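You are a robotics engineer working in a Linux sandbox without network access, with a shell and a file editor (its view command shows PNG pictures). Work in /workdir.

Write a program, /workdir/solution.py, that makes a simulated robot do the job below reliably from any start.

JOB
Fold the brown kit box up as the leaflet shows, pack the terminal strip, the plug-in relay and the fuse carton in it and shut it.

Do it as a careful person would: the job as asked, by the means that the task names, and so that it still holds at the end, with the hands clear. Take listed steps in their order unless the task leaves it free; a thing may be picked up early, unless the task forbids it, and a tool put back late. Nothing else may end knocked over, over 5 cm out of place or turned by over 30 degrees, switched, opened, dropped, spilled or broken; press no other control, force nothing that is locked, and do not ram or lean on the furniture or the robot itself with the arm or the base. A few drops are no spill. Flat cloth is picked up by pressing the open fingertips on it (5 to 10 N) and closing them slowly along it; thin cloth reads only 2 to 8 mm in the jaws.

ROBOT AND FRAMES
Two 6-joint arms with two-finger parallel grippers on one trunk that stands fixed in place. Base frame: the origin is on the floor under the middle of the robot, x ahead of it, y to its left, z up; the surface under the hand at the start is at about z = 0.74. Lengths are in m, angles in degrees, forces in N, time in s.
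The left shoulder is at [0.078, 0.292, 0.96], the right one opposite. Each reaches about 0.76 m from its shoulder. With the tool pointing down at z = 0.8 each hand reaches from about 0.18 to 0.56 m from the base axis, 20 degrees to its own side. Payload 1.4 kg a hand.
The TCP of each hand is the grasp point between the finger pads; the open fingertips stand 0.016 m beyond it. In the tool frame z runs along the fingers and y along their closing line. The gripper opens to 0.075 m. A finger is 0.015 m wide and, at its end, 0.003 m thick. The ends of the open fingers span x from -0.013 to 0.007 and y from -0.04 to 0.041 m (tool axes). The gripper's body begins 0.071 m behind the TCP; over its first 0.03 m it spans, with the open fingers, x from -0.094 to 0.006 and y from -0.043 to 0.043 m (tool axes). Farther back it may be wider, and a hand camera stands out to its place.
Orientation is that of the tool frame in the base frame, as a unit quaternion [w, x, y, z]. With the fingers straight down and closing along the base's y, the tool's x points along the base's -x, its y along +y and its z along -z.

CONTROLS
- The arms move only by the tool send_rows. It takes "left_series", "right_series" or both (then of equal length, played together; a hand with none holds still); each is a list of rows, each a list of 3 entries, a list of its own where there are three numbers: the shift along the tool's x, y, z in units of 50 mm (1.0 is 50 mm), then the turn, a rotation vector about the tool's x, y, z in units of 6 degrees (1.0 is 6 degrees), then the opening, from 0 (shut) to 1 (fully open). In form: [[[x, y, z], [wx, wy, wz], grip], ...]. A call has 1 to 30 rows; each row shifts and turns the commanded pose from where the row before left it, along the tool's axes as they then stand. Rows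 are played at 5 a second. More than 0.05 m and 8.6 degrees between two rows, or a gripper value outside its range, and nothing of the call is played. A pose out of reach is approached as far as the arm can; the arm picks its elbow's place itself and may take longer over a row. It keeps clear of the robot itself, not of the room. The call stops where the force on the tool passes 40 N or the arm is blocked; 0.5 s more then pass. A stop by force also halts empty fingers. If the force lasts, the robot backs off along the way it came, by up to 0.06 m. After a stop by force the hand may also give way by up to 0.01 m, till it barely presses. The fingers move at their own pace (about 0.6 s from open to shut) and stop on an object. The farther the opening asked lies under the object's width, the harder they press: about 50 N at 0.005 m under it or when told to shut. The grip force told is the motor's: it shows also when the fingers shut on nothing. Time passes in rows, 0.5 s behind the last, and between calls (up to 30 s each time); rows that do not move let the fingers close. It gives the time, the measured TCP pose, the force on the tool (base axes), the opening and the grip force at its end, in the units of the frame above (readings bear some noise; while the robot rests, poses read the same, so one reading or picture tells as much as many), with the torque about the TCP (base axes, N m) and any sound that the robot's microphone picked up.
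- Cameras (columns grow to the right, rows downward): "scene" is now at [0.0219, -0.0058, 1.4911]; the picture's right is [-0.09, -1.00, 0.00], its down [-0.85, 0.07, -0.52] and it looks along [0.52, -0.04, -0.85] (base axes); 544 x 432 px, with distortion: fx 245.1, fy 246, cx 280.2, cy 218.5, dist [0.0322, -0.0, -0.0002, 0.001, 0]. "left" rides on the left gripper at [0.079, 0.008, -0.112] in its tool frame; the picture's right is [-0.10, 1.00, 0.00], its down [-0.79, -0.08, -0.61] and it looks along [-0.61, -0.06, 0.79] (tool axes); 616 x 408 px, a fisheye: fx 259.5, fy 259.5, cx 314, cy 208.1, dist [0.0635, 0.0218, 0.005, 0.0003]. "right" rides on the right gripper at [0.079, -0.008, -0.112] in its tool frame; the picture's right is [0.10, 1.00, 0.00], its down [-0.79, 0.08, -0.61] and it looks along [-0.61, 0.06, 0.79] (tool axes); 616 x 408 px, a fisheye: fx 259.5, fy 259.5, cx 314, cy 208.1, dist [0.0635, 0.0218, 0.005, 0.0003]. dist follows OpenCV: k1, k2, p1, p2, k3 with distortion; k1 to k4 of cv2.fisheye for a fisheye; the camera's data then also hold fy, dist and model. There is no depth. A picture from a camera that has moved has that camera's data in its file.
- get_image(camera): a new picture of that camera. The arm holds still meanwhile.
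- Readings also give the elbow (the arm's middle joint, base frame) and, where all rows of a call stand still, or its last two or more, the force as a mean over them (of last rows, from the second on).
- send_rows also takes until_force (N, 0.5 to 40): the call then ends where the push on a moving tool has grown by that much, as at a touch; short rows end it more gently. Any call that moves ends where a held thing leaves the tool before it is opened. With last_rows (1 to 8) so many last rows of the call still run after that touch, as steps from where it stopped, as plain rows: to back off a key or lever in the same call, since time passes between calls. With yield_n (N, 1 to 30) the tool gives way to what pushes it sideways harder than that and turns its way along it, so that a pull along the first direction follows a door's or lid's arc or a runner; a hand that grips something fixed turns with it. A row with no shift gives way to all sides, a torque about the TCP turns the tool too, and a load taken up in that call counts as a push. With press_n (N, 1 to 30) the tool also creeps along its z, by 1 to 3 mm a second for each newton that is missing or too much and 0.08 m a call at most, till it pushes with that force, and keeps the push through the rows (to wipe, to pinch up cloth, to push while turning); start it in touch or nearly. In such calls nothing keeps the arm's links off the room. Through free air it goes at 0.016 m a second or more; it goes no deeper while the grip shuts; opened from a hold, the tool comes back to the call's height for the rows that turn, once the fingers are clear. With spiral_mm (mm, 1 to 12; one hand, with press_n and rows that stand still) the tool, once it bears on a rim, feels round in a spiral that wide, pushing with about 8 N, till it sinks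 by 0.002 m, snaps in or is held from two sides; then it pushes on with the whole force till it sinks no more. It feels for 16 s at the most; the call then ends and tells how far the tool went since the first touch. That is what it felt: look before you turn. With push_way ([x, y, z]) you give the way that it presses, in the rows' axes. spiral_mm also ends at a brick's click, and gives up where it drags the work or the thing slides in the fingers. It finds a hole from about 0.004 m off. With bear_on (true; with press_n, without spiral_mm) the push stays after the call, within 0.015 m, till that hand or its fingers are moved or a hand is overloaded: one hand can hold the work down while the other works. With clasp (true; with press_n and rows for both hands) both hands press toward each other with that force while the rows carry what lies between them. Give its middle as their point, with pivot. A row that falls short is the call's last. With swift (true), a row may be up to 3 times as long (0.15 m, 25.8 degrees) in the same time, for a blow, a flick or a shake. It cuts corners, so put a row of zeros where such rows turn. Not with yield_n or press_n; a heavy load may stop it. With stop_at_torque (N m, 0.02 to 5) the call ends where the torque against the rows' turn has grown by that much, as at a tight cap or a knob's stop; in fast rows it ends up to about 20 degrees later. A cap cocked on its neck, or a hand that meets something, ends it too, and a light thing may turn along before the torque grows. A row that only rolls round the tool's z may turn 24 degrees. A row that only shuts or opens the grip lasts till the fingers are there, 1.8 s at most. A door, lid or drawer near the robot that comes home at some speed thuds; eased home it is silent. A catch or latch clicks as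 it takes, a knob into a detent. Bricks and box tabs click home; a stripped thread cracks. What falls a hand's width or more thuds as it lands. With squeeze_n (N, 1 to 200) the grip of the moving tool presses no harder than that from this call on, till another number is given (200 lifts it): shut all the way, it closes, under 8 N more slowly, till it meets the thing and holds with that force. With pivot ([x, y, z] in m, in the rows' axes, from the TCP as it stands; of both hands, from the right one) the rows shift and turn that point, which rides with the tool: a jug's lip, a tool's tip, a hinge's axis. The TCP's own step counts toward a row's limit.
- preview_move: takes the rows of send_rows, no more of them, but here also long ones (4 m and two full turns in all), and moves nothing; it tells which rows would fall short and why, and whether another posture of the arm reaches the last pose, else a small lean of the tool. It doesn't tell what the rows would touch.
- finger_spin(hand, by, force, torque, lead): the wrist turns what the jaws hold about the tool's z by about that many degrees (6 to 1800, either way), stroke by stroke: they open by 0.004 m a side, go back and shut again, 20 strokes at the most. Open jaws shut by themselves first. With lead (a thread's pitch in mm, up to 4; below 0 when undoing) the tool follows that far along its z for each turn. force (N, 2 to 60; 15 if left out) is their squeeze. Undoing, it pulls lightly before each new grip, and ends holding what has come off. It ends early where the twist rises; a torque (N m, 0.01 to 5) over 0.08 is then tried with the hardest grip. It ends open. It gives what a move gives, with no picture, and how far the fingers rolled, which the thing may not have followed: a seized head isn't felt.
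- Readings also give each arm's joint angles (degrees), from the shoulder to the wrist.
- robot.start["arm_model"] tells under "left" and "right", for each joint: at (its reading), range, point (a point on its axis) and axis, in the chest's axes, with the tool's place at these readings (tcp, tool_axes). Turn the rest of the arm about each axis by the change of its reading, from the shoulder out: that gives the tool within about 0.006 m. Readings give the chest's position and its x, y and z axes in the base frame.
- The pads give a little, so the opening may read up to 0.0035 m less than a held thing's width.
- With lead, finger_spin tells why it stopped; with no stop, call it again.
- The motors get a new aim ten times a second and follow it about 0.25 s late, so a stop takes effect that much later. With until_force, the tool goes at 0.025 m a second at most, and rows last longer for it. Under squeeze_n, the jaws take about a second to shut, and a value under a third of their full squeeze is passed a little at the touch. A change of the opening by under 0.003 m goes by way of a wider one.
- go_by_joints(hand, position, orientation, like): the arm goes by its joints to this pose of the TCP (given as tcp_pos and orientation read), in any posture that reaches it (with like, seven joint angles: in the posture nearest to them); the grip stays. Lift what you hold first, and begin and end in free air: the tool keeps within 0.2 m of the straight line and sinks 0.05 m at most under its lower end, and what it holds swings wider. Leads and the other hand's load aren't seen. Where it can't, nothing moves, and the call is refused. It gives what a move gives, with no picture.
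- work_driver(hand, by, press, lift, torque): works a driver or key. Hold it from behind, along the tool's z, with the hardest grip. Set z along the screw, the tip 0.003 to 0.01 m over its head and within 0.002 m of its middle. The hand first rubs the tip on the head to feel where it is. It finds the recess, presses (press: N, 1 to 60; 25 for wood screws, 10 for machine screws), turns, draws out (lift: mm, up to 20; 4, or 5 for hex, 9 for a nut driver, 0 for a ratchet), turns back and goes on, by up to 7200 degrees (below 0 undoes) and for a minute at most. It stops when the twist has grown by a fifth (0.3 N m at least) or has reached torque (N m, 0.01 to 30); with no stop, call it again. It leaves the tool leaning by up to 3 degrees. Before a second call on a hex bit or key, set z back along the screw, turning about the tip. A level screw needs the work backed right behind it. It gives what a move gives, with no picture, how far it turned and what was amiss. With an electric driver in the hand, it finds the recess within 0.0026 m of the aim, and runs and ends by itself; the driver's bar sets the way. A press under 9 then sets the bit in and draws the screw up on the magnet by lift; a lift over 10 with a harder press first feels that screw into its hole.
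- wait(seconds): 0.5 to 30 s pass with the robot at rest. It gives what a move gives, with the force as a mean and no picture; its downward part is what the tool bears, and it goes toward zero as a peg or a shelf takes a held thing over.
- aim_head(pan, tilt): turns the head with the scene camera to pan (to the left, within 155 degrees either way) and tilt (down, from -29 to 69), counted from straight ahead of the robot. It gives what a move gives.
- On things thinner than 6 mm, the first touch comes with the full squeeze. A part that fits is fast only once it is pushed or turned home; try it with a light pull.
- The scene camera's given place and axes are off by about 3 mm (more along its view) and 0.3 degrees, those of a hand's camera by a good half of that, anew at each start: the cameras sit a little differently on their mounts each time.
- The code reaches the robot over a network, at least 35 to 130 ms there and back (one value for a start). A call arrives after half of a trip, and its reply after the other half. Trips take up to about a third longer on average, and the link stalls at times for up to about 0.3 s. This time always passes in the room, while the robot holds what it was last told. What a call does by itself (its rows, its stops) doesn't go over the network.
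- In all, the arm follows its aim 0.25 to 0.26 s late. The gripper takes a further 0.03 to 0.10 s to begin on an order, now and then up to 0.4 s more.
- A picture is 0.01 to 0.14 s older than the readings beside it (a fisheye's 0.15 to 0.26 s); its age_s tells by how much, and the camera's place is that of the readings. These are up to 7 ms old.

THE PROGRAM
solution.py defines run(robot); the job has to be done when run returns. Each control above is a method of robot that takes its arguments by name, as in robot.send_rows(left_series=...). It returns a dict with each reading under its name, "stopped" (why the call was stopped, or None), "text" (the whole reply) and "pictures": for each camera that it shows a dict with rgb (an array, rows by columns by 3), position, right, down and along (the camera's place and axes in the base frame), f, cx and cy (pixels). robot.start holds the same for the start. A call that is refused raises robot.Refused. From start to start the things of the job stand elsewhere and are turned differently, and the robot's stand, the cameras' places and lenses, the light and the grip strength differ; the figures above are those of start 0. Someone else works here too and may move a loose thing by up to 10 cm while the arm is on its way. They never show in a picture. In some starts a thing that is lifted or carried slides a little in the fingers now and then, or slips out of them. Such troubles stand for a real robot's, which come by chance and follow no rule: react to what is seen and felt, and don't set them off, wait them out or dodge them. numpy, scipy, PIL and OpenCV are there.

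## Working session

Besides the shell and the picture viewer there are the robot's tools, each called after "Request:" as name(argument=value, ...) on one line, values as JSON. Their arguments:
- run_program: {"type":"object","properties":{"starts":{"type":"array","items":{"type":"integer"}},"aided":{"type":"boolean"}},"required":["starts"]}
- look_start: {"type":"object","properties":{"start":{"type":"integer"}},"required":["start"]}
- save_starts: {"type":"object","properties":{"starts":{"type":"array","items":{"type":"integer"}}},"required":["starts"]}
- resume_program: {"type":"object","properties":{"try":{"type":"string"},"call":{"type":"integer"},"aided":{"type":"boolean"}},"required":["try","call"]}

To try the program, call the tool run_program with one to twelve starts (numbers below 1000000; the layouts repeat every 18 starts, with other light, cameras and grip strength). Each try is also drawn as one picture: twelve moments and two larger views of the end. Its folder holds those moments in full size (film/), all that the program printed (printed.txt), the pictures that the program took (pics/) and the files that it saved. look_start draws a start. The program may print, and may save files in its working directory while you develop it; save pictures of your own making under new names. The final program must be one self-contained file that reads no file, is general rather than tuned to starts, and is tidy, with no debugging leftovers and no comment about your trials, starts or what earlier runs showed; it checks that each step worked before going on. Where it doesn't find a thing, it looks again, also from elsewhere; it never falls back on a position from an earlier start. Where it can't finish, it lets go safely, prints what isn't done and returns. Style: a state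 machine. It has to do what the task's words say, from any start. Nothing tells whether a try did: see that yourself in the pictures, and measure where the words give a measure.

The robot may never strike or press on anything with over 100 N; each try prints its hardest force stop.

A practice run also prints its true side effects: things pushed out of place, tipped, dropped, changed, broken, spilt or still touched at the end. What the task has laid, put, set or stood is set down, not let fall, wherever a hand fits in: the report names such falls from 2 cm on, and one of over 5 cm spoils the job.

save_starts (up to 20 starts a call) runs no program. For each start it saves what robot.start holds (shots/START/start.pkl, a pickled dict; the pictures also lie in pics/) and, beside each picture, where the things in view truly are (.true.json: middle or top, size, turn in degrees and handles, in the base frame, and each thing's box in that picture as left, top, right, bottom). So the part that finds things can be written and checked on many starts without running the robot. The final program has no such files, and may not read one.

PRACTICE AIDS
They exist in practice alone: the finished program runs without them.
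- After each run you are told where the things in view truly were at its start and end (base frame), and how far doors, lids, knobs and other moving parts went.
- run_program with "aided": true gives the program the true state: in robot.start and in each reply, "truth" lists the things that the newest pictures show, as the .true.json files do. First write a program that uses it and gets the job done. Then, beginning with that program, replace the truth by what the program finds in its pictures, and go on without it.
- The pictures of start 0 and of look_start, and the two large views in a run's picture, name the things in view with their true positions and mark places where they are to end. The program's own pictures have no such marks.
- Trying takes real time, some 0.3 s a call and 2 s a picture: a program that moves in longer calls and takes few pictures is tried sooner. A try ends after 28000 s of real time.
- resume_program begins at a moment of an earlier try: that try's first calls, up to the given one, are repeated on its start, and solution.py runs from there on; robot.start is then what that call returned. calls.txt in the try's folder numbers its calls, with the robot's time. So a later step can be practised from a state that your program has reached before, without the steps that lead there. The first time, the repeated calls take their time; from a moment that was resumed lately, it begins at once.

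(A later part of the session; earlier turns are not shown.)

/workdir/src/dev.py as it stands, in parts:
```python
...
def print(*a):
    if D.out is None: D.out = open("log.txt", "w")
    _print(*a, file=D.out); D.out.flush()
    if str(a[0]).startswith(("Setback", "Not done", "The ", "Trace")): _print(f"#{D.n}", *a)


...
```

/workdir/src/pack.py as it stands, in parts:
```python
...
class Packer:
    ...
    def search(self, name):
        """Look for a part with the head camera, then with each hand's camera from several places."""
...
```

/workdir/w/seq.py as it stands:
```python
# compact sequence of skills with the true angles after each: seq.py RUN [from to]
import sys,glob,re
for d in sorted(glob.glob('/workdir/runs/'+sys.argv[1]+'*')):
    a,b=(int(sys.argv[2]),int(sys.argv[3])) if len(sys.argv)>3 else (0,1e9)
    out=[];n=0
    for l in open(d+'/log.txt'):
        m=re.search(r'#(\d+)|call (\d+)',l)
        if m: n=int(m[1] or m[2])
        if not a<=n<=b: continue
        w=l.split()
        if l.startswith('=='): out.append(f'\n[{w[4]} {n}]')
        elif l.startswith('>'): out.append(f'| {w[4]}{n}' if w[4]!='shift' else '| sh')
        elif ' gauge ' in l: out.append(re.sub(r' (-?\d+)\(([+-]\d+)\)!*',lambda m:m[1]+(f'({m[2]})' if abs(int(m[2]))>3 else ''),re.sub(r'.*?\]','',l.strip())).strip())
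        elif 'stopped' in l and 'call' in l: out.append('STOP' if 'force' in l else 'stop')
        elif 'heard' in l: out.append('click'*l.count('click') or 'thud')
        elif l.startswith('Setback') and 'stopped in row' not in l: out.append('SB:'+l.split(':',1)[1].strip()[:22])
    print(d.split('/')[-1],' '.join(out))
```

```bash
cd /workdir; cp -r src old/src_070; cat > w/var.py <<'E'
import sys,glob,pickle,re,numpy as np
R=[]
for d in sorted(glob.glob('/workdir/runs/'+sys.argv[1]+'*')):
    C=pickle.load(open(d+'/calls.pkl','rb'));T={};H={}
    for c in C: T={**T,**c['true']};H[c['n']]=(T,c)
    L=open(d+'/log.txt').read().split('\n')
    for i,l in enumerate(L):
        if l.startswith('VAR'):
            _,n,S,Rt,A,ln,ang=l.split();n=int(n)
            g=next(int(re.search(r'#(\d+)',m)[1]) for m in L[i:] if ' gauge ' in m)
            a=H[max(k for k in H if k<=n+4)][0];b=H[max(k for k in H if k<=g)][0]
            ks={'48':['s+','s-'],'40':['w+','w-'],'39':['flap'],'49.2':['top']}[ln]
            k=max(ks,key=lambda k:b.get(k,0)-a.get(k,0) if a.get(k,0)<30 else -9)
            near=H[g][1]['near'];nm=k[0]+('' if k[-1] not in '+-' else 'N' if (k[-1]=='+')==(near>0) else 'F')
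            stop=[H[j][1]['stop'][28:45] for j in range(n,g) if j in H and H[j][1]['stop']]
            R.append((nm,int(S),int(Rt),int(A),a.get(k,0),b.get(k,0),d[-2:],n,stop))
for S in (11,16):
  for Rt in (4,8):
    for A in (0,46):
        r=[x for x in R if x[1:4]==(S,Rt,A)]
        print(S,Rt,A,'flat',' '.join(f"{x[0]}{x[5]:.0f}{'*'*len(x[8])}" for x in r if x[4]<3),'| raised',' '.join(f"{x[0]}{x[4]:.0f}>{x[5]:.0f}{'*'*len(x[8])}" for x in r if x[4]>=3))
print([(x[6],x[7],x[8]) for x in R if x[8]])
E
python3 w/var.py 070; python3 w/seq.py 070 0 2000 | grep -v "^\[survey\|^\[clear\|^\[pack\|^\[ears" | cut -c1-420
```

```text
070_start18 
[sides 127] | sh | prise145  | prise161 s-3 | prise179 s-14 | clamp196 s-43 | clamp213 s-88 fe--13 | sh | prise248 s+13 | clamp265 s+42 | clamp284 s+71 | stroke299 s+85 fe+-4(-9) 
[front 436] | prise436 top10 | prise450 top15 inner1(-6) | raise_front465 front52 | roll_front496 stop | lock_front514 clickclick front90 top80(-5) inner99 s+89 fe+90 fe-90 
[lid_creases 529] | sh | prise546 w-20 | clamp559 w-40(+4) | clamp576 w-92 | sh | prise612 w+4 | prise630 w+19 | prise644 w+29 | clamp662 w+72 | stroke677 w+94 | sh | prise708 flap16(-4) | clamp723  | clamp741 flap46 
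[back_wall 761] | scoop761 lid3(-4) 
[shut 906] | swing_over906 top82 back91 lid47 | tuck933 | press_flush953 lid93(-15) flap87(-41)
070_start19 
[sides 88] | sh | prise102  | prise117  | prise135  | prise153  | prise172 s-6 | prise189 s-13 | clamp210 s-33 | sh | clamp243 s-88 fe--12 | prise261 s+14 | clamp277 s+44 | clamp296 s+70 | stroke314 s+85 fe+-5(-8) be--12 
[front 432] | prise432 top9 | prise447 top14 | raise_front463 stop front52 top13(+5) inner4 | roll_front498 | lock_front517 clickclick front90 top80(-4) inner100 s+89 fe+90 fe-90 
[lid_creases 534] | sh | prise549 w-9 | prise564 w-22 | clamp580 w-46 | clamp599 w-92 | prise621 w+20 | clamp638 w+49 | clamp657 w+71 | stroke672 w+96 | prise689 flap8(-7) | prise704 flap21 | clamp718 stop flap47 
[back_wall 740] | scoop740 lid5 
[shut 899] | swing_over899 back91 lid52 be-92 | tuck923 | press_flush941 lid53(-38) flap47(+8) | swing_over955 lid97(-76) flap82(-28) be+89(+6) be-89 | tuck969 | press_flush988 back38(+53) lid125(-55) be+172(-78) w+109(-14) be-172(-81) w-108(-16) SB:the box is not where i lid125(-37) flap59(+22) 
[shut 1018]
070_start21 
[sides 105] | sh SB:the box is not where i  
[sides 135] | sh | sh | sh | prise181 s-6 | prise198 s-16 | clamp216 s-49 | clamp233 s-87 fe--11 | sh | prise270 s+2 | prise287 s+15 | prise303 s+24 | clamp320 s+71 | stroke340 s+84 fe+-0(-13) | stroke359 s+88 fe+-12 
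[front 481] | prise481 top8 | prise502 top13 inner2 | raise_front515 front52 top15 inner4 | roll_front549 | lock_front569 clickclick front90 top80(-6) inner99(-6) fe+90 fe-90 
[lid_creases 584] | sh | prise599 w-4 | prise612 w-20 | clamp630 w-54(+4) | clamp645 w-91 | prise662 w+5(-4) | prise676 w+20(-4) | prise693 w+32 | clamp708 w+69(+4) | stroke725 w+95 | prise746 flap16(-7) | prise764 flap27 | clamp777 stop flap52 
[back_wall 800] | scoop800 lid0(+8) 
[shut 946] | swing_over946 back91 lid44 | tuck970 | press_flush986 lid92(-10) flap88 s+89 s-89
070_start22 
[sides 84] | sh | prise98  | prise112 s+12 | sh | prise144 s+21 | clamp157 s+84 fe+-1(-12) | prise174 be+-1(-7) s-6 | prise189 be+-1(-5) s-17 | clamp206 s-40 | clamp221 s-70 | stroke239 s-86 fe--10 be--10 
[front 367] | prise367 top8 | prise386 top12 | raise_front401 front52 top14(+4) inner4 | roll_front434 | lock_front451 clickclick front90 top81(-6) inner98(-4) s+89(-4) fe+90 s-89 fe-90 
[lid_creases 468] | sh | prise482  | prise496 w+5 | prise515 w+16 | clamp531 w+42 | clamp551 w+92 | prise571 w-3 | prise586 w-19 | prise603 w-29 | clamp620 w-71 | stroke636 w-94 | prise654  | prise671 flap17(-7) | prise684 flap28 | sh | clamp719 flap54 
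[back_wall 735] | scoop735 lid0(+6) 
[shut 866] | swing_over866 back91 lid48 | tuck890 | press_flush903 lid94(-4) flap86
070_start24 
[sides 57] | sh SB:the box is not where i  
[sides 86] | sh | prise100 s-8 | prise120 s-18 | clamp136 s-88 fe--13 | prise150 s+12 be--13 | clamp165 s+39 | clamp187 s+71 | stroke204 s+87 fe+-10 be+-10 
[front 323] | prise323 top5 inner4(-5) | prise339 top6(+5) inner8(-8) | raise_front356 front52 top8(+11) inner12(-8) | roll_front389 | lock_front405 clickclick front89 top82(-10) inner97 s+89 fe+90 fe-90 
[lid_creases 422] | sh | prise436 w-6 | prise454 w-22 | clamp467 w-58 | clamp486 top82 w-93 | prise503 top82 w+8 | prise518 top82 w+24 | clamp532 top82 w+71 | stroke550 top82 w+96 | prise565 top82 flap13(-10) | clamp579 top82 flap38 | clamp596 top82 flap53 
[back_wall 612] | scoop612 top83 inner96 lid4(+4) 
[shut 748] | swing_over748 top83 back91 lid52 be-93 | tuck772 | press_flush792 top83 inner96 lid95 flap85
070_start26 
[sides 87] | sh | prise106  | prise124 s-6 | prise142 s-15 | clamp156 s-36 | clamp173 s-88 fe--12 | sh | prise211 s+14 | clamp224 s+40 | clamp243 s+70 | stroke257 s+84 fe+1(-14) 
[front 377] | prise377 top8 | prise390 top12 | raise_front406 front52 top14 inner5(-4) | roll_front442 stop | lock_front460 clickclick front90 top80(-8) inner99 s+89 fe+90 fe-90 
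[lid_creases 477] | sh | prise492 w-10 | prise507 w-20 | clamp521 w-41 | clamp536 w-92 | sh | prise564 w+14 | clamp577  | sh | prise609 w+29 | clamp626 w+71 | stroke643 w+95 | sh | prise672 flap5 | prise686 flap17(-8) | prise700 flap25 | clamp715 flap54 
[back_wall 731] | scoop731 lid0(+7) 
[shut 872] | swing_over872 back91 lid48 | tuck898 | press_flush915 lid93 flap87
070_start29 
[sides 93] | sh | prise107  | prise124 s-8 | prise141 s-14 | clamp155 s-34 | sh | clamp188 s-88 fe--12 | prise206 s+12 | clamp223 s+36 | clamp241 STOP s+35 
[sides 267] | clamp267 s+69 | stroke284 s+83 fe+0(-14) | stroke304 s+89 fe+-12 
[front 435] | prise435  | prise448 top4 | prise464 top8 | prise479 top14 | raise_front493 front52 top14(+4) inner4 be+94(-4) | roll_front521 | lock_front538 top56(-6) inner56(+9) be+94(-4) | roll_front554 | lock_front568 front52(+4) top56(-15) inner56(+7) be+94 | roll_front584 | lock_front604 clickclick front90 top80(-5) inner99(-7) fe+90 be+94 fe-90 
[lid_creases 617] | sh | prise630 w-2 | prise647 w-13 | prise664 w-24 | clamp680 w-48 | clamp699 w-92 | prise718 w+17 | clamp732 STOP  
[lid_creases 761] | prise761 w+25 | clamp781 w+56 | clamp796 w+71 | stroke812 w+96 | prise827 flap17(-5) | clamp843 flap20 | clamp860 flap39 | clamp875 flap54 
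[back_wall 892] | scoop892 back44(-8) lid5(+10) 
[shut 1032] | swing_over1032 back91 lid50 | tuck1061 | press_flush1076 lid95 flap85 s-90
070_start30 
[sides 115] | sh | sh | prise142 s-8 | prise158 s-18 | clamp171 s-52 | clamp187 s-88 fe--12 | prise204 s+8 | prise218 s+19 be--12 | clamp234 s+53 | clamp248 s+71 | stroke264 s+88 fe+-12 be+-12 
[front 383] | sh | prise397 top9 | prise411 top14 | raise_front424 stop front52 inner4 be+94(-5) | roll_front459 | lock_front479 clickclick front90 top81 inner98 fe+90 be+94(-4) fe-90 
[lid_creases 494] | sh | prise507 be+94(-4) w-11 | clamp521 be+94(-4) w-33 | clamp539 be+94(-4) w-91 | prise558 w+18 | clamp579 w+35 | sh | clamp609 w+71 | stroke624 w+96 | prise639 flap17 | clamp657 flap33 | clamp671 flap53 
[back_wall 687] | scoop687 lid7 
[shut 840] | swing_over840 back91 lid57(+6) be-93(-4) | tuck862 | press_flush877 lid52(-31) flap39(+17) | swing_over889 lid104(-96) flap107(-68) be+106(-14) be-113(-24) | tuck903 | press_flush920 back34(+57) lid126(-49) flap67(+39) w+106(-11) be-172(-59) w-106(-13) SB:the box is not where i lid126(-40) flap67(+11) 
[shut 950]
070_start31 
[sides 86] | sh | sh | prise119  | prise137 s-8 | prise157 s-17 | clamp175 s-38 | clamp194 s-88 fe--13 | prise217 s+15 | clamp231 s+27 | clamp248 s+71 | stroke267 s+87 fe+-11 be+-11 
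[front 402] | prise402 top9 | prise417 top14(+4) | raise_front434 stop front52 top16 inner5 | roll_front469 stop stop | lock_front487 clickclick front90 top80(-7) inner99 s+89 fe+90 fe-90 
[lid_creases 502] | sh | prise517 w-3 | prise536 w-20 | clamp552 w-40(+4) | clamp570 w-92 | prise589 w+5 | prise603 w+21 | clamp618 w+52 | clamp638 w+71 | stroke658 w+96 | prise674 flap14(-9) | clamp691 flap40 | clamp706 flap54 
[back_wall 725] | scoop725 lid0(+8) 
[shut 862] | swing_over862 top82 back91 lid48 be-93 | tuck885 | press_flush905 top84(-4) inner96 lid94 flap84 s-90
070_start33 
[sides 128] | sh SB:the box is not where i  
[sides 160] | sh | prise173 s-8 | prise191 s-14 | prise209 s-19 | clamp223 s-57 | clamp243 s-88 fe--12 | prise259 s+14 | clamp272 s+44 | clamp287 s+70 | stroke305 s+87 fe+-12 be+-12 
[front 433] | prise433  | prise448 top8 | prise464 top14 | raise_front477 front52 inner5 be+94(-4) | roll_front510 | lock_front525 clickclick front90 top80(-5) inner99(-5) fe+90 be+94 fe-90 
[lid_creases 540] | sh | prise555 be+94 w-8 | prise574 be+94 w-20 | clamp587 be+94 w-56 | clamp605 be+94 w-92 | prise620 w+18(-4) | clamp635 STOP be+94 w+17 
[lid_creases 663] | prise663 w+28 | clamp679 w+72 | stroke697 w+96 | prise714 flap18(-7) | prise730 flap28 | clamp745 flap54 
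[back_wall 764] | scoop764 back42(-8) lid-0(+10) 
[shut 899] | swing_over899 back91 lid49 | tuck925 | press_flush943 lid94 flap86 s+90 s-90
070_start34 
[sides 132] | sh | prise146 s-6 | prise166  | sh | prise200 s-8 | clamp218  | sh | prise255  | clamp275 stop s-9 | sh | prise316 s-11 | sh | clamp351  | sh | prise384 s-14 | sh | clamp414 s-51 | clamp432 s-88 fe--12 | prise454 s+6 | prise469 s+16 be--13 | prise486 s+21 | clamp500 s+54 | clamp516 s+70 | stroke534 s+83(-4) fe+1(-14) | stroke553 fe+0(-13) fe--11 | sh | stroke589 fe+-4(-9) | stroke606 s+89 fe+-12 
[front 737] | prise737 top3 | prise752 top4 inner3(-4) | prise765 top4(+8) inner4(-4) fe-78(+9) | raise_front785 front50 top10(+9) inner9(-5) s-83(+5) fe-87(-9) | roll_front819 | lock_front835 clickclick front90 top80 inner98 fe+90 s-89 fe-90 
[lid_creases 852] | sh | prise866  | prise885 w-11 | prise902 w-18 | clamp919 w-47 | clamp937 w-92 | prise956 w+18 | clamp972 STOP  
[lid_creases 1003] | prise1003 w+30 | clamp1022 w+72 | stroke1041 w+95 | prise1059 flap8(-6) | prise1076 flap22 | clamp1091 flap51 
[back_wall 1107] | scoop1107 back42 lid6 
[shut 1263] | swing_over1263 back91 lid48(-40) SB:the box is not where i back47(+44) lid25(+23) SB:the box is not where i flap51(-4) 
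[shut 1317] | swing_over1317 top88(-8) inner92(+7) back61(+29) lid30(-9) SB:the wings do not go in top88(-8) inner92(+7) lid28(-18) flap51(+5) 
[shut 1367] | swing_over1367 top88(-8) inner92(+7) back1(+89) lid22(+24) flap86(-31) SB:the wings do not go in top88(-8) inner92(+7) back3(+32) lid22(-23) flap60(-14) 
[shut 1398] | swing_over1398 STOP top87(-7) inner92(+7) back3(+33) lid23(-23) flap60(-14) 
[shut 1425] | swing_over1425 top87(-7) inner92(+7) back91 lid49 | tuck1454 | press_flush1474 top87(-7) inner92(+7) SB:the time is up
070_start35 
[sides 131] | sh SB:a pose is out of reach  
[sides 159] | prise159  | prise178 s+7 | prise194 s+18 | clamp211 s+40(+4) | clamp226 s+88 fe+-13 | sh | prise258 s-14 | clamp272 s-38 | clamp288 s-71 | stroke309 s-88 fe--16 
[front 443] | prise443 top8 | prise460 top12 | raise_front478 front52 top16 inner3 | roll_front513 | lock_front528 clickclick front90 top82(-10) inner97 fe+90 fe-90 
[lid_creases 543] | sh | prise557 w+7 | prise571 w+19 | prise587 w+32 | clamp602 w+93 | sh | prise638 w-17 | clamp656 w-41 | clamp678 w-71 | stroke696 w-95 | sh | prise732 flap16(-7) | prise750 flap28 | clamp766 flap46 | clamp781 flap53 
[back_wall 801] | scoop801 lid6(-5) 
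[shut 951] | swing_over951 back91 lid46 | tuck977 | press_flush996 top82 lid94 flap86Traceback (most recent call last):
  File "/workdir/w/var.py", line 14, in <module>
    near=H[g][1]['near'];nm=k[0]+('' if k[-1] not in '+-' else 'N' if (k[-1]=='+')==(near>0) else 'F')
         ~^^^
KeyError: 161
```

```bash
cd /workdir && sed -i "s/near=H\[g\]\[1\]\['near'\]/near=C[-1]['near']/" w/var.py; python3 w/var.py 070; for s in "19 923 956" "30 862 890" "18 933 966"; do python3 w/calls.py 070_start$s | grep -v "^#[0-9]* settle" | cut -c1-190; echo; done
```

```text
11 4 0 flat sF3 wN0 wF5 t9 sN14 t1 f18 wF1 wF11 | raised t8>13 wN20>32 f16>27 t8>12 t5>6 sF6>15 sF8>14 wN17>25 t9>14 sF9>11 wF11>18 f16>28
11 4 46 flat t10 wN4 sN14 wN20 sN2 sF1 f1 wF6 wN8 f13 sN0 wF8 t8 | raised wN4>19 wF9>22 wF4>20 wN8>24 wF13>24 f18>28 sF6>7
11 8 0 flat wF9 sN15 t8 sN6 wN3 sF8 sF6 sN0 sN8 wF3 wN5 f14 sF8 | raised t8>12 t8>14 sF8>14 wF8>20 sF7>8 t8>12
11 8 46 flat sN0 sN0 sF6 f8 sN12 t8 t0 sF8 sF8 f8 | raised wN19>29 f8>21 sF6>16 sF12>21 wF5>16 wF10>20 f5>17 f17>25 t9>14 sF8>10 wF7>19
16 4 0 flat sN0 sN13 f16 sN14 wN14 t4 t8 t3 sF0 wF7 f16 | raised sF6>13 sF8>17 sF14>19 sN6>16 t3>4 wN18>30
16 4 46 flat sN0 sF0 wF4 wN5 t8 f17 sN0 wF10 wF13 wN17 f17 t9 f17 wN18 sF7 | raised sF3>14 f17>28 wN15>29 t4>8 wN5>21 wN17>28 sN16>21 wF19>32
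16 8 0 flat wF20 t9 sF6 sF12 t5 f5 sF8 wF2 wN18 sN15 sN14 wN17 | raised t9>14 sN15>24 sN6>17 wN3>19 wN19>29 wF6>22 sF8>18 sN8>19 sF7>18
16 8 46 flat f16 sN12 wF11 wF20 wN18 sF6 sN6 | raised t10>15 wN5>20 sF8>18 t8>14 sF10>14 t4>4 f8>22
[]
#924 tuck<shut l [10,-7,149] off[-0,-0,3] g0/22 F[3,-1,-0] top=80 inner=99 back=91 lid=52 flap=47 s+=89 be+=93 w+=96 s-=89 be-=92 w-=92  
#928 tuck<shut l [10,-38,87] off[0,3,-1] g0/23 F[-3,0,0] front=90 lid=73 fe+=90  
#929 tuck<shut r [24,24,81] off[-1,-2,1] g0/19 F[-3,-0,-1] fe-=90  
#932 tuck<shut r [27,26,66] off[2,3,-5] g0/19 F[0,2,2]   
#933 tuck<shut l [11,-110,63] off[1,2,0] g0/22 F[-0,-0,1]   
#939 tuck<shut l [9,-61,67] off[-1,11,4] g0/22 F[1,-2,0] r [30,24,68] off[5,-0,-6] g0/18 F[1,1,-0] back=86 lid=82 flap=57 be+=89  
#940 tuck<shut l [4,-55,64] off[-6,17,8] g0/22 F[-0,-1,0] r [30,21,55] off[5,0,-7] g0/18 F[-0,1,6] back=89 lid=87 flap=35 be+=91  
#941 tuck<shut l [10,-110,119] off[0,-0,-2] g0/22 F[1,0,-2] r [28,23,55] off[3,2,-4] g0/18 F[-2,-1,6]   
#942 press_f<shut l [11,-79,84] off[1,-1,-2] g16/0 F[3,-1,1]   
#945 press_f<shut l [13,-82,50] off[3,-4,-2] g16/0 F[-0,-1,10]   
#946 wait<press_f l [13,-82,50] off[3,-4,-2] g16/0 F[-0,-1,10] r [28,22,55] off[3,2,-4] g0/18 F[-2,-2,4]   
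#947 press_f<shut r [25,68,104] off[0,-2,0] g0/18 F[-1,-1,-2]   
#948 press_f<shut l [10,-79,110] off[-0,-1,0] g16/0 F[-0,-1,-2] back=84 lid=69 flap=40 be+=89  
#949 stand_b<shut l [1,-151,111] off[1,-1,-0] g75/0 F[-2,-0,-1] r [-1,338,174] off[-1,-2,3] g75/0 F[1,-1,-2] lid=53 flap=47  
#950 wait<shut   
#953 travel<gauge l [23,-156,140] off[3,-1,-1] g0/29 F[2,-1,0]   
#956 swing_o<shut r [23,64,126] off[-2,-9,19] g0/29 F[2,0,8] back=0 lid=82 flap=103 be-=89  

#863 tuck<shut l [10,-23,127] off[-0,1,1] g0/17 F[-1,0,1] front=90 top=81 inner=98 back=91 lid=57 flap=53 s+=89 be+=94 w+=96 be-=93 w-=91  
#864 tuck<shut l [9,-39,87] off[-1,2,-0] g0/17 F[1,-0,2] lid=72 fe+=90  
#865 tuck<shut r [22,25,81] off[-3,-1,0] g0/20 F[2,2,0] fe-=90  
#869 tuck<shut r [27,26,68] off[2,3,-4] g0/20 F[-0,1,3] lid=75  
#870 tuck<shut l [10,-111,62] off[-0,1,-0] g0/17 F[-1,0,1]   
#875 tuck<shut l [10,-65,65] off[0,7,3] g0/17 F[1,-2,0] r [28,25,68] off[3,1,-6] g0/19 F[-2,1,1] back=86 lid=83 flap=65 be+=89  
#876 tuck<shut l [5,-54,64] off[-5,18,7] g0/17 F[1,-1,0] r [27,22,57] off[2,1,-6] g0/19 F[0,-0,6] back=90 lid=86 flap=40 be+=92  
#877 tuck<shut l [11,-110,119] off[1,0,-1] g0/17 F[2,1,-2] r [26,23,56] off[1,2,-4] g0/19 F[-0,0,8] flap=37  
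#878 press_f<shut l [10,-79,86] off[0,-1,1] g16/0 F[2,-2,-0]   
#879 press_f<shut l [12,-80,52] off[2,-2,0] g16/1 F[1,0,10] lid=88 flap=23  
#880 wait<press_f l [12,-80,51] off[2,-2,-1] g16/0 F[1,-0,9] r [26,23,54] off[1,3,-6] g0/19 F[0,-0,6] flap=16  
#881 press_f<shut r [24,70,103] off[-1,-0,-1] g0/19 F[-2,-1,-1]   
#882 press_f<shut l [10,-78,110] off[0,-0,-1] g16/0 F[-0,0,-2] back=84 lid=70 flap=34 be+=89  
#883 stand_b<shut l [-2,-150,113] off[-2,0,1] g75/0 F[-3,0,0] r [-0,338,171] off[-0,-2,-0] g75/0 F[1,-1,-2] lid=52 flap=39 s-=89  
#884 wait<shut   
#887 travel<gauge l [19,-155,142] off[-1,-0,1] g0/29 F[-1,0,0]   
#890 swing_o<shut r [26,88,127] off[1,-8,21] g0/29 F[2,2,7] back=0 lid=81 flap=116 be-=88  

#934 tuck<shut l [9,-1,155] off[-1,-2,2] g0/28 F[2,-1,1] top=82 inner=97 back=91 lid=48 flap=46 s+=89 be+=94 w+=94 s-=89 be-=94 w-=91  
#939 tuck<shut l [11,-39,88] off[1,3,-0] g0/29 F[-1,1,2] front=90 lid=73 fe+=90  
#940 tuck<shut r [26,27,78] off[1,1,-2] g0/29 F[3,1,1] fe-=90  
#942 tuck<shut r [29,26,64] off[4,3,-8] g0/29 F[1,2,3] lid=75  
#943 tuck<shut l [11,-111,61] off[1,1,-1] g0/29 F[-1,-1,0]   
#950 tuck<shut l [9,-72,60] off[-1,0,-2] g0/28 F[2,-4,-1] r [28,28,72] off[3,3,-1] g0/29 F[0,3,4] lid=66 flap=100  
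#951 tuck<shut l [8,-70,58] off[-2,2,2] g0/28 F[0,-5,-1] r [29,27,69] off[4,6,6] g0/29 F[2,8,11] flap=104  
#952 insist<tuck r [29,28,57] off[4,7,-3] g0/29 F[-0,5,11] back=88 lid=81 flap=100  
#953 tuck<shut l [11,-110,119] off[1,-0,-1] g0/29 F[-0,-0,-0] r [29,27,50] off[4,6,-10] g0/29 F[1,2,4] lid=92 flap=88 be+=91 be-=91  
#954 press_f<shut l [10,-78,85] off[0,0,-0] g16/0 F[4,-2,0]   
#955 press_f<shut l [12,-80,52] off[2,-2,1] g16/0 F[-0,-1,12]   
#956 wait<press_f l [12,-80,52] off[2,-2,1] g16/0 F[-1,-0,13] r [28,26,49] off[3,6,-11] g0/29 F[0,1,4]   
#957 press_f<shut r [26,70,104] off[1,0,0] g0/28 F[-3,-1,-2]   
#958 press_f<shut l [9,-80,108] off[-1,-2,-3] g16/0 F[1,-0,-1]   
#959 stand_b<shut l [-3,-149,113] off[-3,1,1] g75/0 F[-2,1,0] r [2,339,174] off[2,-1,3] g75/0 F[-1,-1,-1]   
#960 wait<shut   
#963 travel<gauge l [20,-155,142] off[-0,0,1] g0/39 F[0,-0,1]   
#966 retire<run l [137,-352,241] off[-2,2,3] g74/0 F[-2,1,0] r [137,427,242] off[2,1,3] g75/0 F[-1,1,-1]   
```

```bash
cd /workdir && for d in runs/070_*; do grep -A1 "> .* tuck" $d/log.txt | grep find_again | head -1 | cut -c1-130; done; for s in 21 22 24 26 29 31 33 35; do n=$(grep -m1 "> .* tuck" runs/070_start$s/log.txt | sed 's/> #\([0-9]*\).*/\1/'); python3 w/calls.py 070_start$s $n $((n+22)) | grep "tuck<shut l.* r \|insist" | cut -c1-150; done; sed -n 1,40p src/model.py
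```

```text
  #949 p143 find_again l 0.89 box 407,61,180 err [-7.3 -5.2 -0.6] inner 97(+2) lid 75(-0)
  #938 p145 find_again l 0.77 box 416,55,-180 err [-5.9  1.  -0. ] lid 74(+1)
  #981 p153 find_again l 0.83 box 413,50,176 err [-8.7 -2.9 -0.8] lid 70(+1)
  #900 p145 find_again r 0.91 box 406,-53,0 err [ 3.2 -0.4  0.1] lid 74(+0)
  #786 p126 find_again l 0.88 box 403,56,179 err [4.4 5.9 0.4] top 83(-3) inner 96(+3) lid 74(-0)
  #911 p148 find_again l 0.86 box 418,42,178 err [-10.    4.    0.8] lid 73(+0)
  #1072 p167 find_again l 0.91 box 427,72,178 err [-11.4   1.1  -0.5] lid 73(+0)
  #874 p144 find_again l 0.63 box 418,67,-180 err [ -8.9 -11.3  -1.2] lid 75(-0)
  #901 p136 find_again l 0.74 box 413,57,178 err [10.5 -9.7 -1.3] inner 97(+2) lid 74(+1)
  #939 p145 find_again l 0.83 box 416,59,179 err [-2.8 -3.  -0.6] lid 74(+0)
  #1471 p221 find_again l 0.83 box 441,239,-180 err [-26.6  24.    2.2] top 87(-7)!! inner 92(+7)!! lid 77(+0)
  #992 p146 find_again r 0.90 box 412,-30,2 err [  0.8 -12.4  -2.4] top 82(-3) lid 74(+0)
#982 tuck<shut l [8,-72,60] off[-2,-0,-3] g0/42 F[2,-4,-1] r [27,29,71] off[2,5,-2] g0/9 F[0,4,3] lid=64 flap=95  
#983 tuck<shut l [7,-67,58] off[-3,5,2] g0/41 F[-0,-4,-1] r [27,27,68] off[2,6,5] g0/10 F[2,7,10] flap=105  
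#984 insist<tuck r [28,26,62] off[3,6,1] g0/10 F[0,5,14] lid=71 flap=103  
#985 insist<tuck r [28,27,54] off[3,7,-7] g0/10 F[1,4,11] back=88 lid=82 flap=99  
#986 tuck<shut l [9,-109,121] off[-1,1,0] g0/41 F[-0,-0,-1] r [26,27,54] off[1,7,-5] g0/8 F[3,3,3] lid=84 flap=92  
#901 tuck<shut l [31,25,71] off[6,0,-2] g0/9 F[1,3,3] r [8,-69,60] off[-2,3,-2] g0/0 F[-1,-3,-2] lid=69 flap=102  
#902 tuck<shut l [29,23,63] off[4,2,1] g0/10 F[2,4,10] r [7,-70,56] off[-3,2,-0] g0/0 F[-1,-3,-1] lid=76  
#903 tuck<shut l [29,25,48] off[4,4,-12] g0/10 F[-1,1,6] r [9,-110,120] off[-1,0,-0] g0/0 F[0,-1,-1] back=88 lid=94 flap=86  
#787 tuck<shut l [9,-72,61] off[-1,-0,-1] g0/45 F[2,-4,-1] r [30,25,72] off[5,1,-2] g0/15 F[1,3,3] lid=69 flap=98  
#788 tuck<shut l [8,-69,58] off[-2,3,1] g0/45 F[0,-5,-1] r [29,24,64] off[4,3,2] g0/14 F[3,6,10] lid=75 flap=104  
#789 insist<tuck r [30,24,63] off[5,3,3] g0/15 F[0,5,11]   
#790 insist<tuck r [29,23,62] off[4,3,1] g0/14 F[3,5,12] flap=102  
#791 insist<tuck r [29,23,60] off[4,3,-0] g0/15 F[2,6,12] lid=78 flap=100  
#792 tuck<shut l [10,-111,119] off[0,-1,-1] g0/45 F[1,-0,-1] r [29,25,47] off[4,5,-12] g0/14 F[-0,1,6] back=88 lid=95 flap=85 be+=90 be-=90  
#912 tuck<shut l [9,-72,61] off[-1,-0,-2] g0/0 F[2,-4,-1] r [26,29,73] off[1,5,-0] g0/16 F[1,4,3] lid=64 flap=97  
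#913 tuck<shut l [8,-67,58] off[-2,5,2] g0/0 F[-0,-5,-2] r [26,28,70] off[1,7,7] g0/16 F[3,8,13] flap=106  
#914 insist<tuck r [26,28,58] off[1,8,-2] g0/16 F[-1,6,14] back=88 lid=79 flap=102  
#915 tuck<shut l [10,-109,118] off[-0,1,-3] g0/0 F[0,0,-1] r [26,27,51] off[1,7,-9] g0/16 F[-0,1,4] lid=91 flap=88 be+=91 be-=91  
#1073 tuck<shut l [10,-71,62] off[-0,1,-0] g0/0 F[2,-4,-1] r [34,27,71] off[9,3,-3] g0/8 F[2,2,3] lid=69 flap=101  
#1074 tuck<shut l [9,-70,54] off[-1,2,-2] g0/0 F[-0,-5,-1] r [34,25,64] off[9,5,1] g0/9 F[1,5,9] lid=73 flap=104  
#1075 insist<tuck r [34,25,60] off[9,4,-1] g0/9 F[-0,4,12] lid=77  
#1076 tuck<shut l [10,-109,120] off[-0,1,-0] g0/0 F[-0,0,-1] r [34,26,45] off[9,6,-14] g0/9 F[1,1,5] back=88 lid=95 flap=85 be+=90 be-=91  
#902 tuck<shut l [11,-70,60] off[1,2,-3] g0/41 F[-0,-4,-1] r [27,29,70] off[2,4,-3] g0/8 F[0,3,2] lid=67 flap=106  
#903 tuck<shut l [11,-72,57] off[1,0,1] g0/41 F[-1,-4,-1] r [27,28,66] off[2,7,4] g0/8 F[2,7,11] flap=104  
#904 insist<tuck r [26,27,59] off[1,7,-2] g0/8 F[2,6,10] lid=77 flap=102  
#905 tuck<shut l [10,-111,120] off[0,-1,-0] g0/41 F[2,1,-2] r [26,28,47] off[1,8,-12] g0/8 F[-0,2,5] back=88 lid=94 flap=86 be+=91 be-=90  
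#940 tuck<shut l [8,-70,61] off[-2,2,-1] g0/0 F[2,-5,-1] r [26,26,73] off[1,2,-1] g0/9 F[1,3,2] lid=67 flap=103  
#941 tuck<shut l [7,-70,58] off[-3,2,1] g0/0 F[-1,-4,-1] r [26,25,67] off[1,5,4] g0/10 F[2,6,10] lid=71  
#942 insist<tuck r [26,26,59] off[1,6,-1] g0/9 F[-1,3,12] back=89 lid=79 flap=101  
#943 tuck<shut l [11,-111,120] off[1,-1,-1] g0/0 F[0,0,-2] r [26,26,49] off[1,6,-10] g0/8 F[0,0,4] back=87 lid=92 flap=87 be+=90 be-=90  
#993 tuck<shut l [29,26,72] off[4,2,-2] g0/0 F[1,2,3] r [7,-69,61] off[-3,3,-1] g0/0 F[2,-3,0] lid=66 flap=100  
#994 tuck<shut l [28,25,67] off[3,4,4] g0/0 F[2,5,10] r [6,-69,55] off[-4,3,-1] g0/0 F[0,-4,-1] lid=70 flap=104  
#995 insist<tuck l [28,24,59] off[3,4,-1] g0/0 F[2,5,13] lid=77 flap=101  
#996 tuck<shut l [28,25,49] off[3,4,-10] g0/0 F[2,1,5] r [7,-110,121] off[-3,0,1] g0/0 F[-0,-0,-1] back=88 lid=92 flap=87  
# ---------------------------------------------------------------- the blank

# Box frame: origin under the middle of the floor panel, u across, v toward the lid, z up.
CARD = 2.8
SIDE_U, WALL_V, EAR_V, WING_U = 91.4, 81.5, 78.2, 87.0
TOP_V, INNER_V, LID_V, FLAP_V = 129.6, 136.3, 129.7, 282.7
SIDE_EDGE, WING_EDGE, INNER_EDGE, FLAP_EDGE = 139.5, 127.1, 182.5, 321.6


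def mirrored(half):
    return half + [(-u, v) for u, v in half[::-1]]


def blank_panels():
    """name: (parent, hinge point, hinge axis, outline) in the flat blank."""
    panels = {
        "floor": (None, None, None, mirrored([(SIDE_U, -WALL_V), (SIDE_U, -EAR_V), (SIDE_U, EAR_V), (SIDE_U, WALL_V)])),
        "front": ("floor", (0, -WALL_V), -X, mirrored([(92.8, -TOP_V), (92.8, -86), (SIDE_U, -WALL_V)])),
        "top": ("front", (0, -TOP_V), -X, mirrored([(88.7, -INNER_V), (88.7, -TOP_V)])),
        "inner": ("top", (0, -INNER_V), -X, mirrored([(33.5, -INNER_EDGE), (35.5, -185.4), (67.5, -185.4), (69.5, -INNER_EDGE),
                                                      (85.8, -INNER_EDGE), (88.7, -INNER_V)])),
        "back": ("floor", (0, WALL_V), X, mirrored([(SIDE_U, WALL_V), (SIDE_U, LID_V)])),
        "lid": ("back", (0, LID_V), X, mirrored([(WING_U, LID_V), (WING_U, 135), (WING_U, 276), (WING_U, FLAP_V)])),
        "flap": ("lid", (0, FLAP_V), X, mirrored([(82.3, FLAP_V), (70.8, FLAP_EDGE)])),
    }
    for s in (1, -1):
        parts = {
            "side": ("floor", (SIDE_U, 0), -s * Y, [(SIDE_U, -EAR_V), (SIDE_EDGE, -EAR_V), (SIDE_EDGE, EAR_V), (SIDE_U, EAR_V)]),
            "front ear": (("side", s), (0, -EAR_V), -X, [(94.8, -138.2), (127.4, -138.2), (137.7, -118.2), (137.7, -EAR_V), (94.8, -EAR_V)]),
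            "back ear": (("side", s), (0, EAR_V), X, [(94.8, EAR_V), (137.7, EAR_V), (137.7, 113.2), (127.4, 133.2), (94.8, 133.2)]),
            "wing": ("lid", (WING_U, 0), -s * Y, [(WING_U, 135), (95, 137.3), (104.3, 143.3), (115.5, 157.3), (WING_EDGE, 179),
                                                  (WING_EDGE, 260), (WING_U, 276)]),
        }
        for name, (parent, (u, v), axis, outline) in parts.items():
            panels[name, s] = (parent, (s * u, v), axis, [(s * a, b) for a, b in outline[::s]])
    return panels


PANELS = blank_panels()
CREASES = [name for name in PANELS if name != "floor"]
```

```bash
cd /workdir && grep -A22 -m1 "> .* swing_over" runs/070_start34/log.txt | cut -c1-170; python3 w/calls.py 070_start34 1263 1290 | grep -v "^#[0-9]* settle" | cut -c1-170; grep -A8 -m1 "> .* press_flush" runs/070_start19/log.txt | cut -c1-170; ls runs/070_start19/pics | tail -20
```

```text
> #1263 t2235 r3390 swing_over
  #1269 p195 look l 0.69 box 427,39,177 err [-18.4  19.5   2.3]
  #1288 p197 gauge l 0.30 box 427,40,177 err [-29.5  19.7   1.9] back 91(-0) lid 48(-40)!!
   FIXED lid
Setback while shutting the lid: the box is not where it was
  #1298 p198 track scene 0.27 box 430,55,175 err [ 11.1 -84.8 -28.4] lid 25(+23)!!
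  #1302 p199 gauge l 0.15 box 430,55,175 err [  9.9 -78.4 -24.4] back 47(+44)!! lid 25(+23)!!
   FIXED back
   FIXED lid
Setback while shutting the lid: the box is not where it was
  #1311 p200 track scene 0.79 box 430,55,175 err [-17.8  19.2   1.6]
  #1317 p202 gauge l 0.83 box 430,55,175 err [-15.4  21.9   2.4] flap 51(-4)
== #1317 t2338 r3544 shut
> #1317 t2338 r3544 swing_over
  #1325 p203 look l 0.61 box 430,55,175 err [-15.9  22.1   2.2] flap 51(-4)
  #1348 p205 gauge l 0.31 box 443,107,176 err [-30.6 -61.1   4.2] top 88(-8)!! inner 92(+7)!! back 61(+29)!! lid 30(-9)!!
   FIXED back
   FIXED lid
Setback while shutting the lid: the wings do not go into the box
   !! call 1355 left hand out of reach, approached as far as the arm can: row 3 (row 3: joint 4 at its end (1 is at the shoulder); short by 0.015 m and 7.0 degrees)
The left hand is hindered: a pose is out of reach
  #1360 p206 track scene 0.47 box 443,107,176 err [-21.9  -7.4   0.2] top 88(-8)!! inner 92(+7)!! back 48(+13)!! lid 28(+2) flap 51(-4)
  #1367 p208 gauge l 0.51 box 443,107,176 err [-20.6   4.3   2.3] top 88(-8)!! inner 92(+7)!! lid 28(-18)!! flap 51(+5)
#1263 retire<pack r [134,450,237] off[-3,-0,-2] g75/0 F[2,-1,-1] front=90 top=81 inner=98 back=42 lid=6 flap=51 s+=89 fe+=90 be+=93 w+=95 w-=92  
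#1264 __init_<swing_o l [15,-113,123] off[-5,-3,1] g51/0 F[1,-0,-0] s-=89 be-=93  
#1265 __init_<__init_ l [19,-75,87] off[-1,-3,-0] g51/0 F[-3,-0,-2]   
#1270 __init_<__init_ l [21,-72,57] off[1,0,-3] g51/0 F[-0,-0,2]   
#1273 __init_<__init_ l [22,-74,51] off[2,-2,-2] g51/0 F[-2,1,10]   
#1274 swing_o<shut r [26,180,29] off[1,2,-4] g0/13 F[1,0,2]   
#1277 swing_o<shut r [22,73,85] off[-3,-4,4] g0/12 F[3,2,2] back=91 lid=11  
#1278 brace<swing_o l [21,-75,50] off[1,-3,-3] g51/0 F[2,-1,12]   
#1279 swing_o<shut r [22,52,74] off[-3,-4,5] g0/13 F[2,3,3] lid=47  
#1280 wait<swing_o l [21,-74,50] off[1,-2,-3] g51/0 F[1,-1,12] r [22,52,74] off[-3,-4,5] g0/12 F[2,3,3]   
#1281 lift<leave l [19,-73,57] off[-1,-1,3] g51/0 F[-2,-1,0]   
#1282 leave<swing_o l [18,-159,133] off[-2,1,1] g60/0 F[2,0,-1]   
#1283 swing_o<shut l [8,-160,153] off[-2,-0,2] g28/0 F[1,-0,-2]   
#1286 travel<gauge l [49,-150,121] off[-1,-0,-0] g0/0 F[-2,-1,-1]   
#1289 withdra<run l [33,-153,122] off[0,-0,-0] g0/0 F[-2,-0,1]   
#1290 withdra<run r [9,51,77] off[-2,-1,4] g0/12 F[3,2,1] lid=41  
> #941 t1711 r2904 press_flush
  #955 p147 gauge l 0.88 box 417,22,-180 err [-6.1  3.6  0.1] lid 53(-38)!! flap 47(+8)!!
   FIXED lid
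> #955 t1749 r2986 swing_over
  #969 p149 gauge l 0.75 box 417,22,-180 err [-8.4  2.9 -0.3] lid 97(-76)!! flap 82(-28)!! be+ 89(+6)!! be- 89(+2)
   FIXED lid
   FIXED flap
> #969 t1800 r3044 tuck
  #984 p150 find_again l 0.45 box 418,21,-180 err [-3.2  0.6 -0.1] lid 109(-39)!! flap 71(+11)!! be+ 130(-36)!! w+ 98(-3) w- 97(-5)
894_left.json
894_left.png
904_left.json
904_left.png
919_left.json
919_left.png
928_right.json
928_right.png
935_right.json
935_right.png
945_right.json
945_right.png
961_right.json
961_right.png
971_left.json
971_left.png
986_left.json
986_left.png
989_left.json
989_left.png
```

```bash
cd /workdir && head -c 1500 w/off.py; echo; echo ----; head -c 1200 w/v1.py; echo ----; cat src/track0.py; grep -n "class BoxView" -A28 src/*.py | cut -d- -f3- | head -50
```

```text
import pickle,glob,sys,os,numpy as np,cv2
from PIL import Image
def load_src(extra=()):
    g={}
    src=''.join(open('/workdir/src/%s.py'%n).read() for n in "head geom kin model camera track0 world find rig bench fold pack close job".split())
    exec(src,globals())
load_src()
TN = {"front": "front wall", "top": "wall top", "inner": "inner wall", "back": "back wall", "lid": "lid", "flap": "lid flap"}
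for s_, w_ in ((1, "right"), (-1, "left")):
    TN.update({("side", s_): w_ + " side", ("front ear", s_): w_ + " front ear", ("back ear", s_): w_ + " back ear", ("wing", s_): w_ + " lid wing"})
SH = {n: (n if isinstance(n, str) else ''.join(w[0] for w in n[0].split()) + ('+' if n[1] > 0 else '-')) for n in TN}
np.set_printoptions(suppress=True, linewidth=200, precision=1)
_c={}
def samples(run):
    if run not in _c:
        d='/workdir/runs/'+run
        S=pickle.load(open(d+'/samples.pkl','rb'));st=pickle.load(open(d+'/checks.pkl','rb'))['start']
        P=sorted((p for p in glob.glob(d+'/pics/*.png') if not os.path.basename(p).startswith('000_')),key=lambda p:int(os.path.basename(p).split('_')[0]))
        for s in S:
            s['file']=P[s['pic']-1];s['run']=run;s['start']=st
            T={t['name']:t for t in s['truth'] or []}
            s['true']={n:T['brown kit box '+m]['now'] for n,m in TN.items() if 'brown kit box '+m in T}
        _c[run]=S
    return _c[run]
def get(run,pic): return [s for s in samples(run) if s['pic']==pic][-1]
def setup(s,after=False):
    w=Wo
----
exec(open('/workdir/w/off.py').read())
imgs=[]
for a in sys.argv[3:]:
    r,pi=a.split(':');s=get('064_start'+r if '_' not in r else r,int(pi));w,p=setup(s,True)
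    sc=float(sys.argv[1]); im=draw(s,w,p,s['true'],sc); cv2.putText(im,a,(5,20),0,.7,(255,255,255),2); imgs.append(im)
sheet(imgs,int(sys.argv[2]))
----
# ---------------------------------------------------------------- edge tracking

def box_points(x, y, z):
    return np.array([(a, b, c) for a in x for b in y for c in z], float)


def hand_parts(gap):
    """Convex parts of a hand in the tool frame."""
    # Cross-sections of a finger: z, x of its back edge, thickness there and at its front edge.
    rings = [(16, -7, 3, 3), (-10, -29, 5, 9), (-32, -53, 6, 17), (-52, -92, 8, 27), (-64, -92, 8, 27)]
    parts = [box_points((-94, 6), (-46, 46), (-84, -64)), box_points((-90, -14), (-30, 30), (-200, -84))]
    for sign in (1, -1):
        corners = np.array([[(x, sign * (gap / 2 + y), z) for x, y in ((x0, 0), (x0, t0), (6, 0), (6, t1))] for z, x0, t0, t1 in rings])
        parts += [corners[i:i + 2].reshape(-1, 3) for i in range(len(rings) - 1)]
    return parts


TRUNK_FRONT, TRUNK_TOP = 150.0, 880.0
TRUNK = box_points((0, TRUNK_FRONT + 8), (-400, 400), (TRUNK_TOP - 100, TRUNK_TOP))
CAMERA_PARTS = [box_points((66, 104), (-24, 24), (-136, -98)), box_points((-14, 70), (-14, 14), (-120, -106))]


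def blot(picture, eye, parts, margin):
    """Mark the pixels covered by convex parts as unusable."""
    for part in parts:
        a, b = np.triu_indices(len(part), 1)
        points = apply(inverse(eye), np.concatenate([part[a] + s * (part[b] - part[a]) for s in (0, 0.33, 0.67, 1)]))
        points = points[points[:, 2] > 0.2 * np.linalg.norm(points, axis=1)]
        if len(points) > 2:
            hull = cv2.convexHull(np.round(picture.pixels(points)).astype(np.int32))
            cv2.fillConvexPoly(picture.usable, hull, 0)
            cv2.polylines(picture.usable, [hull], True, 0, 2 * margin)


def visible_edges(picture, eye, angles):
    """The model's edge points that a camera at `eye` (box frame) should see."""
    frames = panel_frames(angles)
    F = np.array([frames[name] for name in PANELS])[EDGE_PANEL]
    R, normal = F[:, :3, :3], F[:, :3, 2]
    low = np.einsum("nij,nj->ni", R, EDGE_PLACE) + F[:, :3, 3]
    along = np.einsum("nij,nj->ni", R, EDGE_ALONG)
    outward = np.cross(along, normal)
    ray = unit(low - eye[:3, 3])
    facing = -np.sign(np.sum(ray * normal, 1))
    lit_rim = (np.sum(ray * outward, 1) < 0) & (outward[:, 2] > 0.3)
    height = CARD * ((facing > 0) ^ lit_rim)
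    points = low + height[:, None] * normal
    across = unit(np.cross(along, ray))
    across *= np.sign(np.sum(across * outward, 1))[:, None]
    pixel = np.linalg.norm(points - eye[:3, 3], axis=1, keepdims=True) / picture.focal[0]
    own, own_depth, own_face = cast(frames, eye[:3, 3], points - 1.5 * pixel * across)
    other, other_depth, other_face = cast(frames, eye[:3, 3], points + 1.5 * pixel * across)
    far, _, _ = cast(frames, eye[:3, 3], points + 3.0 * pixel * across)
    clear = (own == EDGE_PANEL) & (abs(np.sum(ray * normal, 1)) > 0.1)
    outline = clear & (other < 0) & (far < 0)
    normals = np.array([frames[name][:3, 2] for name in PANELS])
    shade = abs(normals[other][:, 2] * other_face - normal[:, 2] * facing)
    inner = clear & (other >= 0) & (other == far) & (shade > 0.4) & (other_depth > 0.97)
    k = np.flatnonzero(outline | inner)
    return dict(k=k, points=points[k], along=along[k], across=across[k], outline=outline[k], frames=frames,
                darker=np.sign(normal[k, 2] * facing[k] - normals[other[k]][:, 2] * other_face[k]))


def find_edges(picture, eye, edges, reach):
    """Search across each model edge for the picture's edge: pixel normals, offsets and strengths."""
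    back = inverse(eye)
    at = picture.pixels(apply(back, edges["points"]))
    t = unit(picture.pixels(apply(back, edges["points"] + edges["along"])) - at)
    n = np.c_[t[:, 1], -t[:, 0]]
    n *= np.sign(np.sum(n * (picture.pixels(apply(back, edges["points"] + edges["across"])) - at), 1))[:, None]
    s = np.arange(-reach - 1.5, reach + 1.6, 0.5)
    line = at[:, None] + s[None, :, None] * n[:, None]
    colour = picture.sample(line)
    red, brown = colour[..., 0], colour[..., 0] - colour[..., 2]
    value = np.where(edges["outline"][:, None], 0.4 * red + brown, edges["darker"][:, None] * red)
    drop = value[:, :-4] - value[:, 4:]
    seen = picture.sees(line)
    drop[~(seen[:, :-4] & seen[:, 4:])] = 0
    s = s[2:-2]
    best = 1 + np.argmax((drop * np.exp(-0.5 * (s / reach) ** 2))[:, 1:-1], 1)
    rows = np.arange(len(best))
    a, b, c = drop[rows, best - 1], drop[rows, best], drop[rows, best + 1]
    offset = s[best] + 0.5 * np.clip(0.5 * (a - c) / np.minimum(a - 2 * b + c, -1e-6), -1, 1)
    return n, offset, b, picture.sees(at)


class BoxView:
    """A picture of the box from a known place, against which crease angles are tried."""

    def __init__(self, picture, eye, angles):
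        self.picture, self.eye = picture, eye
        red, blue = picture.smooth[..., 0], picture.smooth[..., 2]
        brown = (red - blue) / (red + blue + 10)
        card = np.percentile(np.r_[brown[self.silhouette(panel_frames(angles)) & (picture.usable > 0)], 0.2], 60)
        self.cardlike = picture.usable * np.clip(4 * brown / max(card, 0.12) - 2, -1, 1)

    def silhouette(self, frames):
        mask, back = np.zeros_like(self.picture.usable), inverse(self.eye)
        for name, F in frames.items():
            cv2.fillPoly(mask, [np.round(8 * self.picture.pixels(apply(back @ F, RIMS[name]))).astype(np.int32)], 1, shift=3)
        return mask > 0

    def support(self, angles):
        """How well the picture's edges and its brown area bear out the angles."""
        edges = visible_edges(self.picture, self.eye, angles)
        _, offsets, strengths, seen = find_edges(self.picture, self.eye, edges, 2.0)
        matches = np.clip(strengths / 20, 0, 1) * np.exp(-0.5 * (offsets / 1.2) ** 2)
        return np.sum(matches[seen] - 0.35) + 0.011 * self.cardlike[self.silhouette(edges["frames"])].sum()


src/track0.py:87:class BoxView:
    """A picture of the box from a known place, against which crease angles are tried."""

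    def __init__(self, picture, eye, angles):
        self.picture, self.eye = picture, eye
        red, blue = picture.smooth[..., 0], picture.smooth[..., 2]
        brown = (red - blue) / (red + blue + 10)
        card = np.percentile(np.r_[brown[self.silhouette(panel_frames(angles)) & (picture.usable > 0)], 0.2], 60)
        self.cardlike = picture.usable * np.clip(4 * brown / max(card, 0.12) - 2, -1, 1)

    def silhouette(self, frames):
        mask, back = np.zeros_like(self.picture.usable), inverse(self.eye)
        for name, F in frames.items():
            cv2.fillPoly(mask, [np.round(8 * self.picture.pixels(apply(back @ F, RIMS[name]))).astype(np.int32)], 1, shift=3)
        return mask > 0

    def support(self, angles):
        """How well the picture's edges and its brown area bear out the angles."""
        edges = visible_edges(self.picture, self.eye, angles)
        _, offsets, strengths, seen = find_edges(self.picture, self.eye, edges, 2.0)
        matches = np.clip(strengths / 20, 0, 1) * np.exp(-0.5 * (offsets / 1.2) ** 2)
        return np.sum(matches[seen] - 0.35) + 0.011 * self.cardlike[self.silhouette(edges["frames"])].sum()
```

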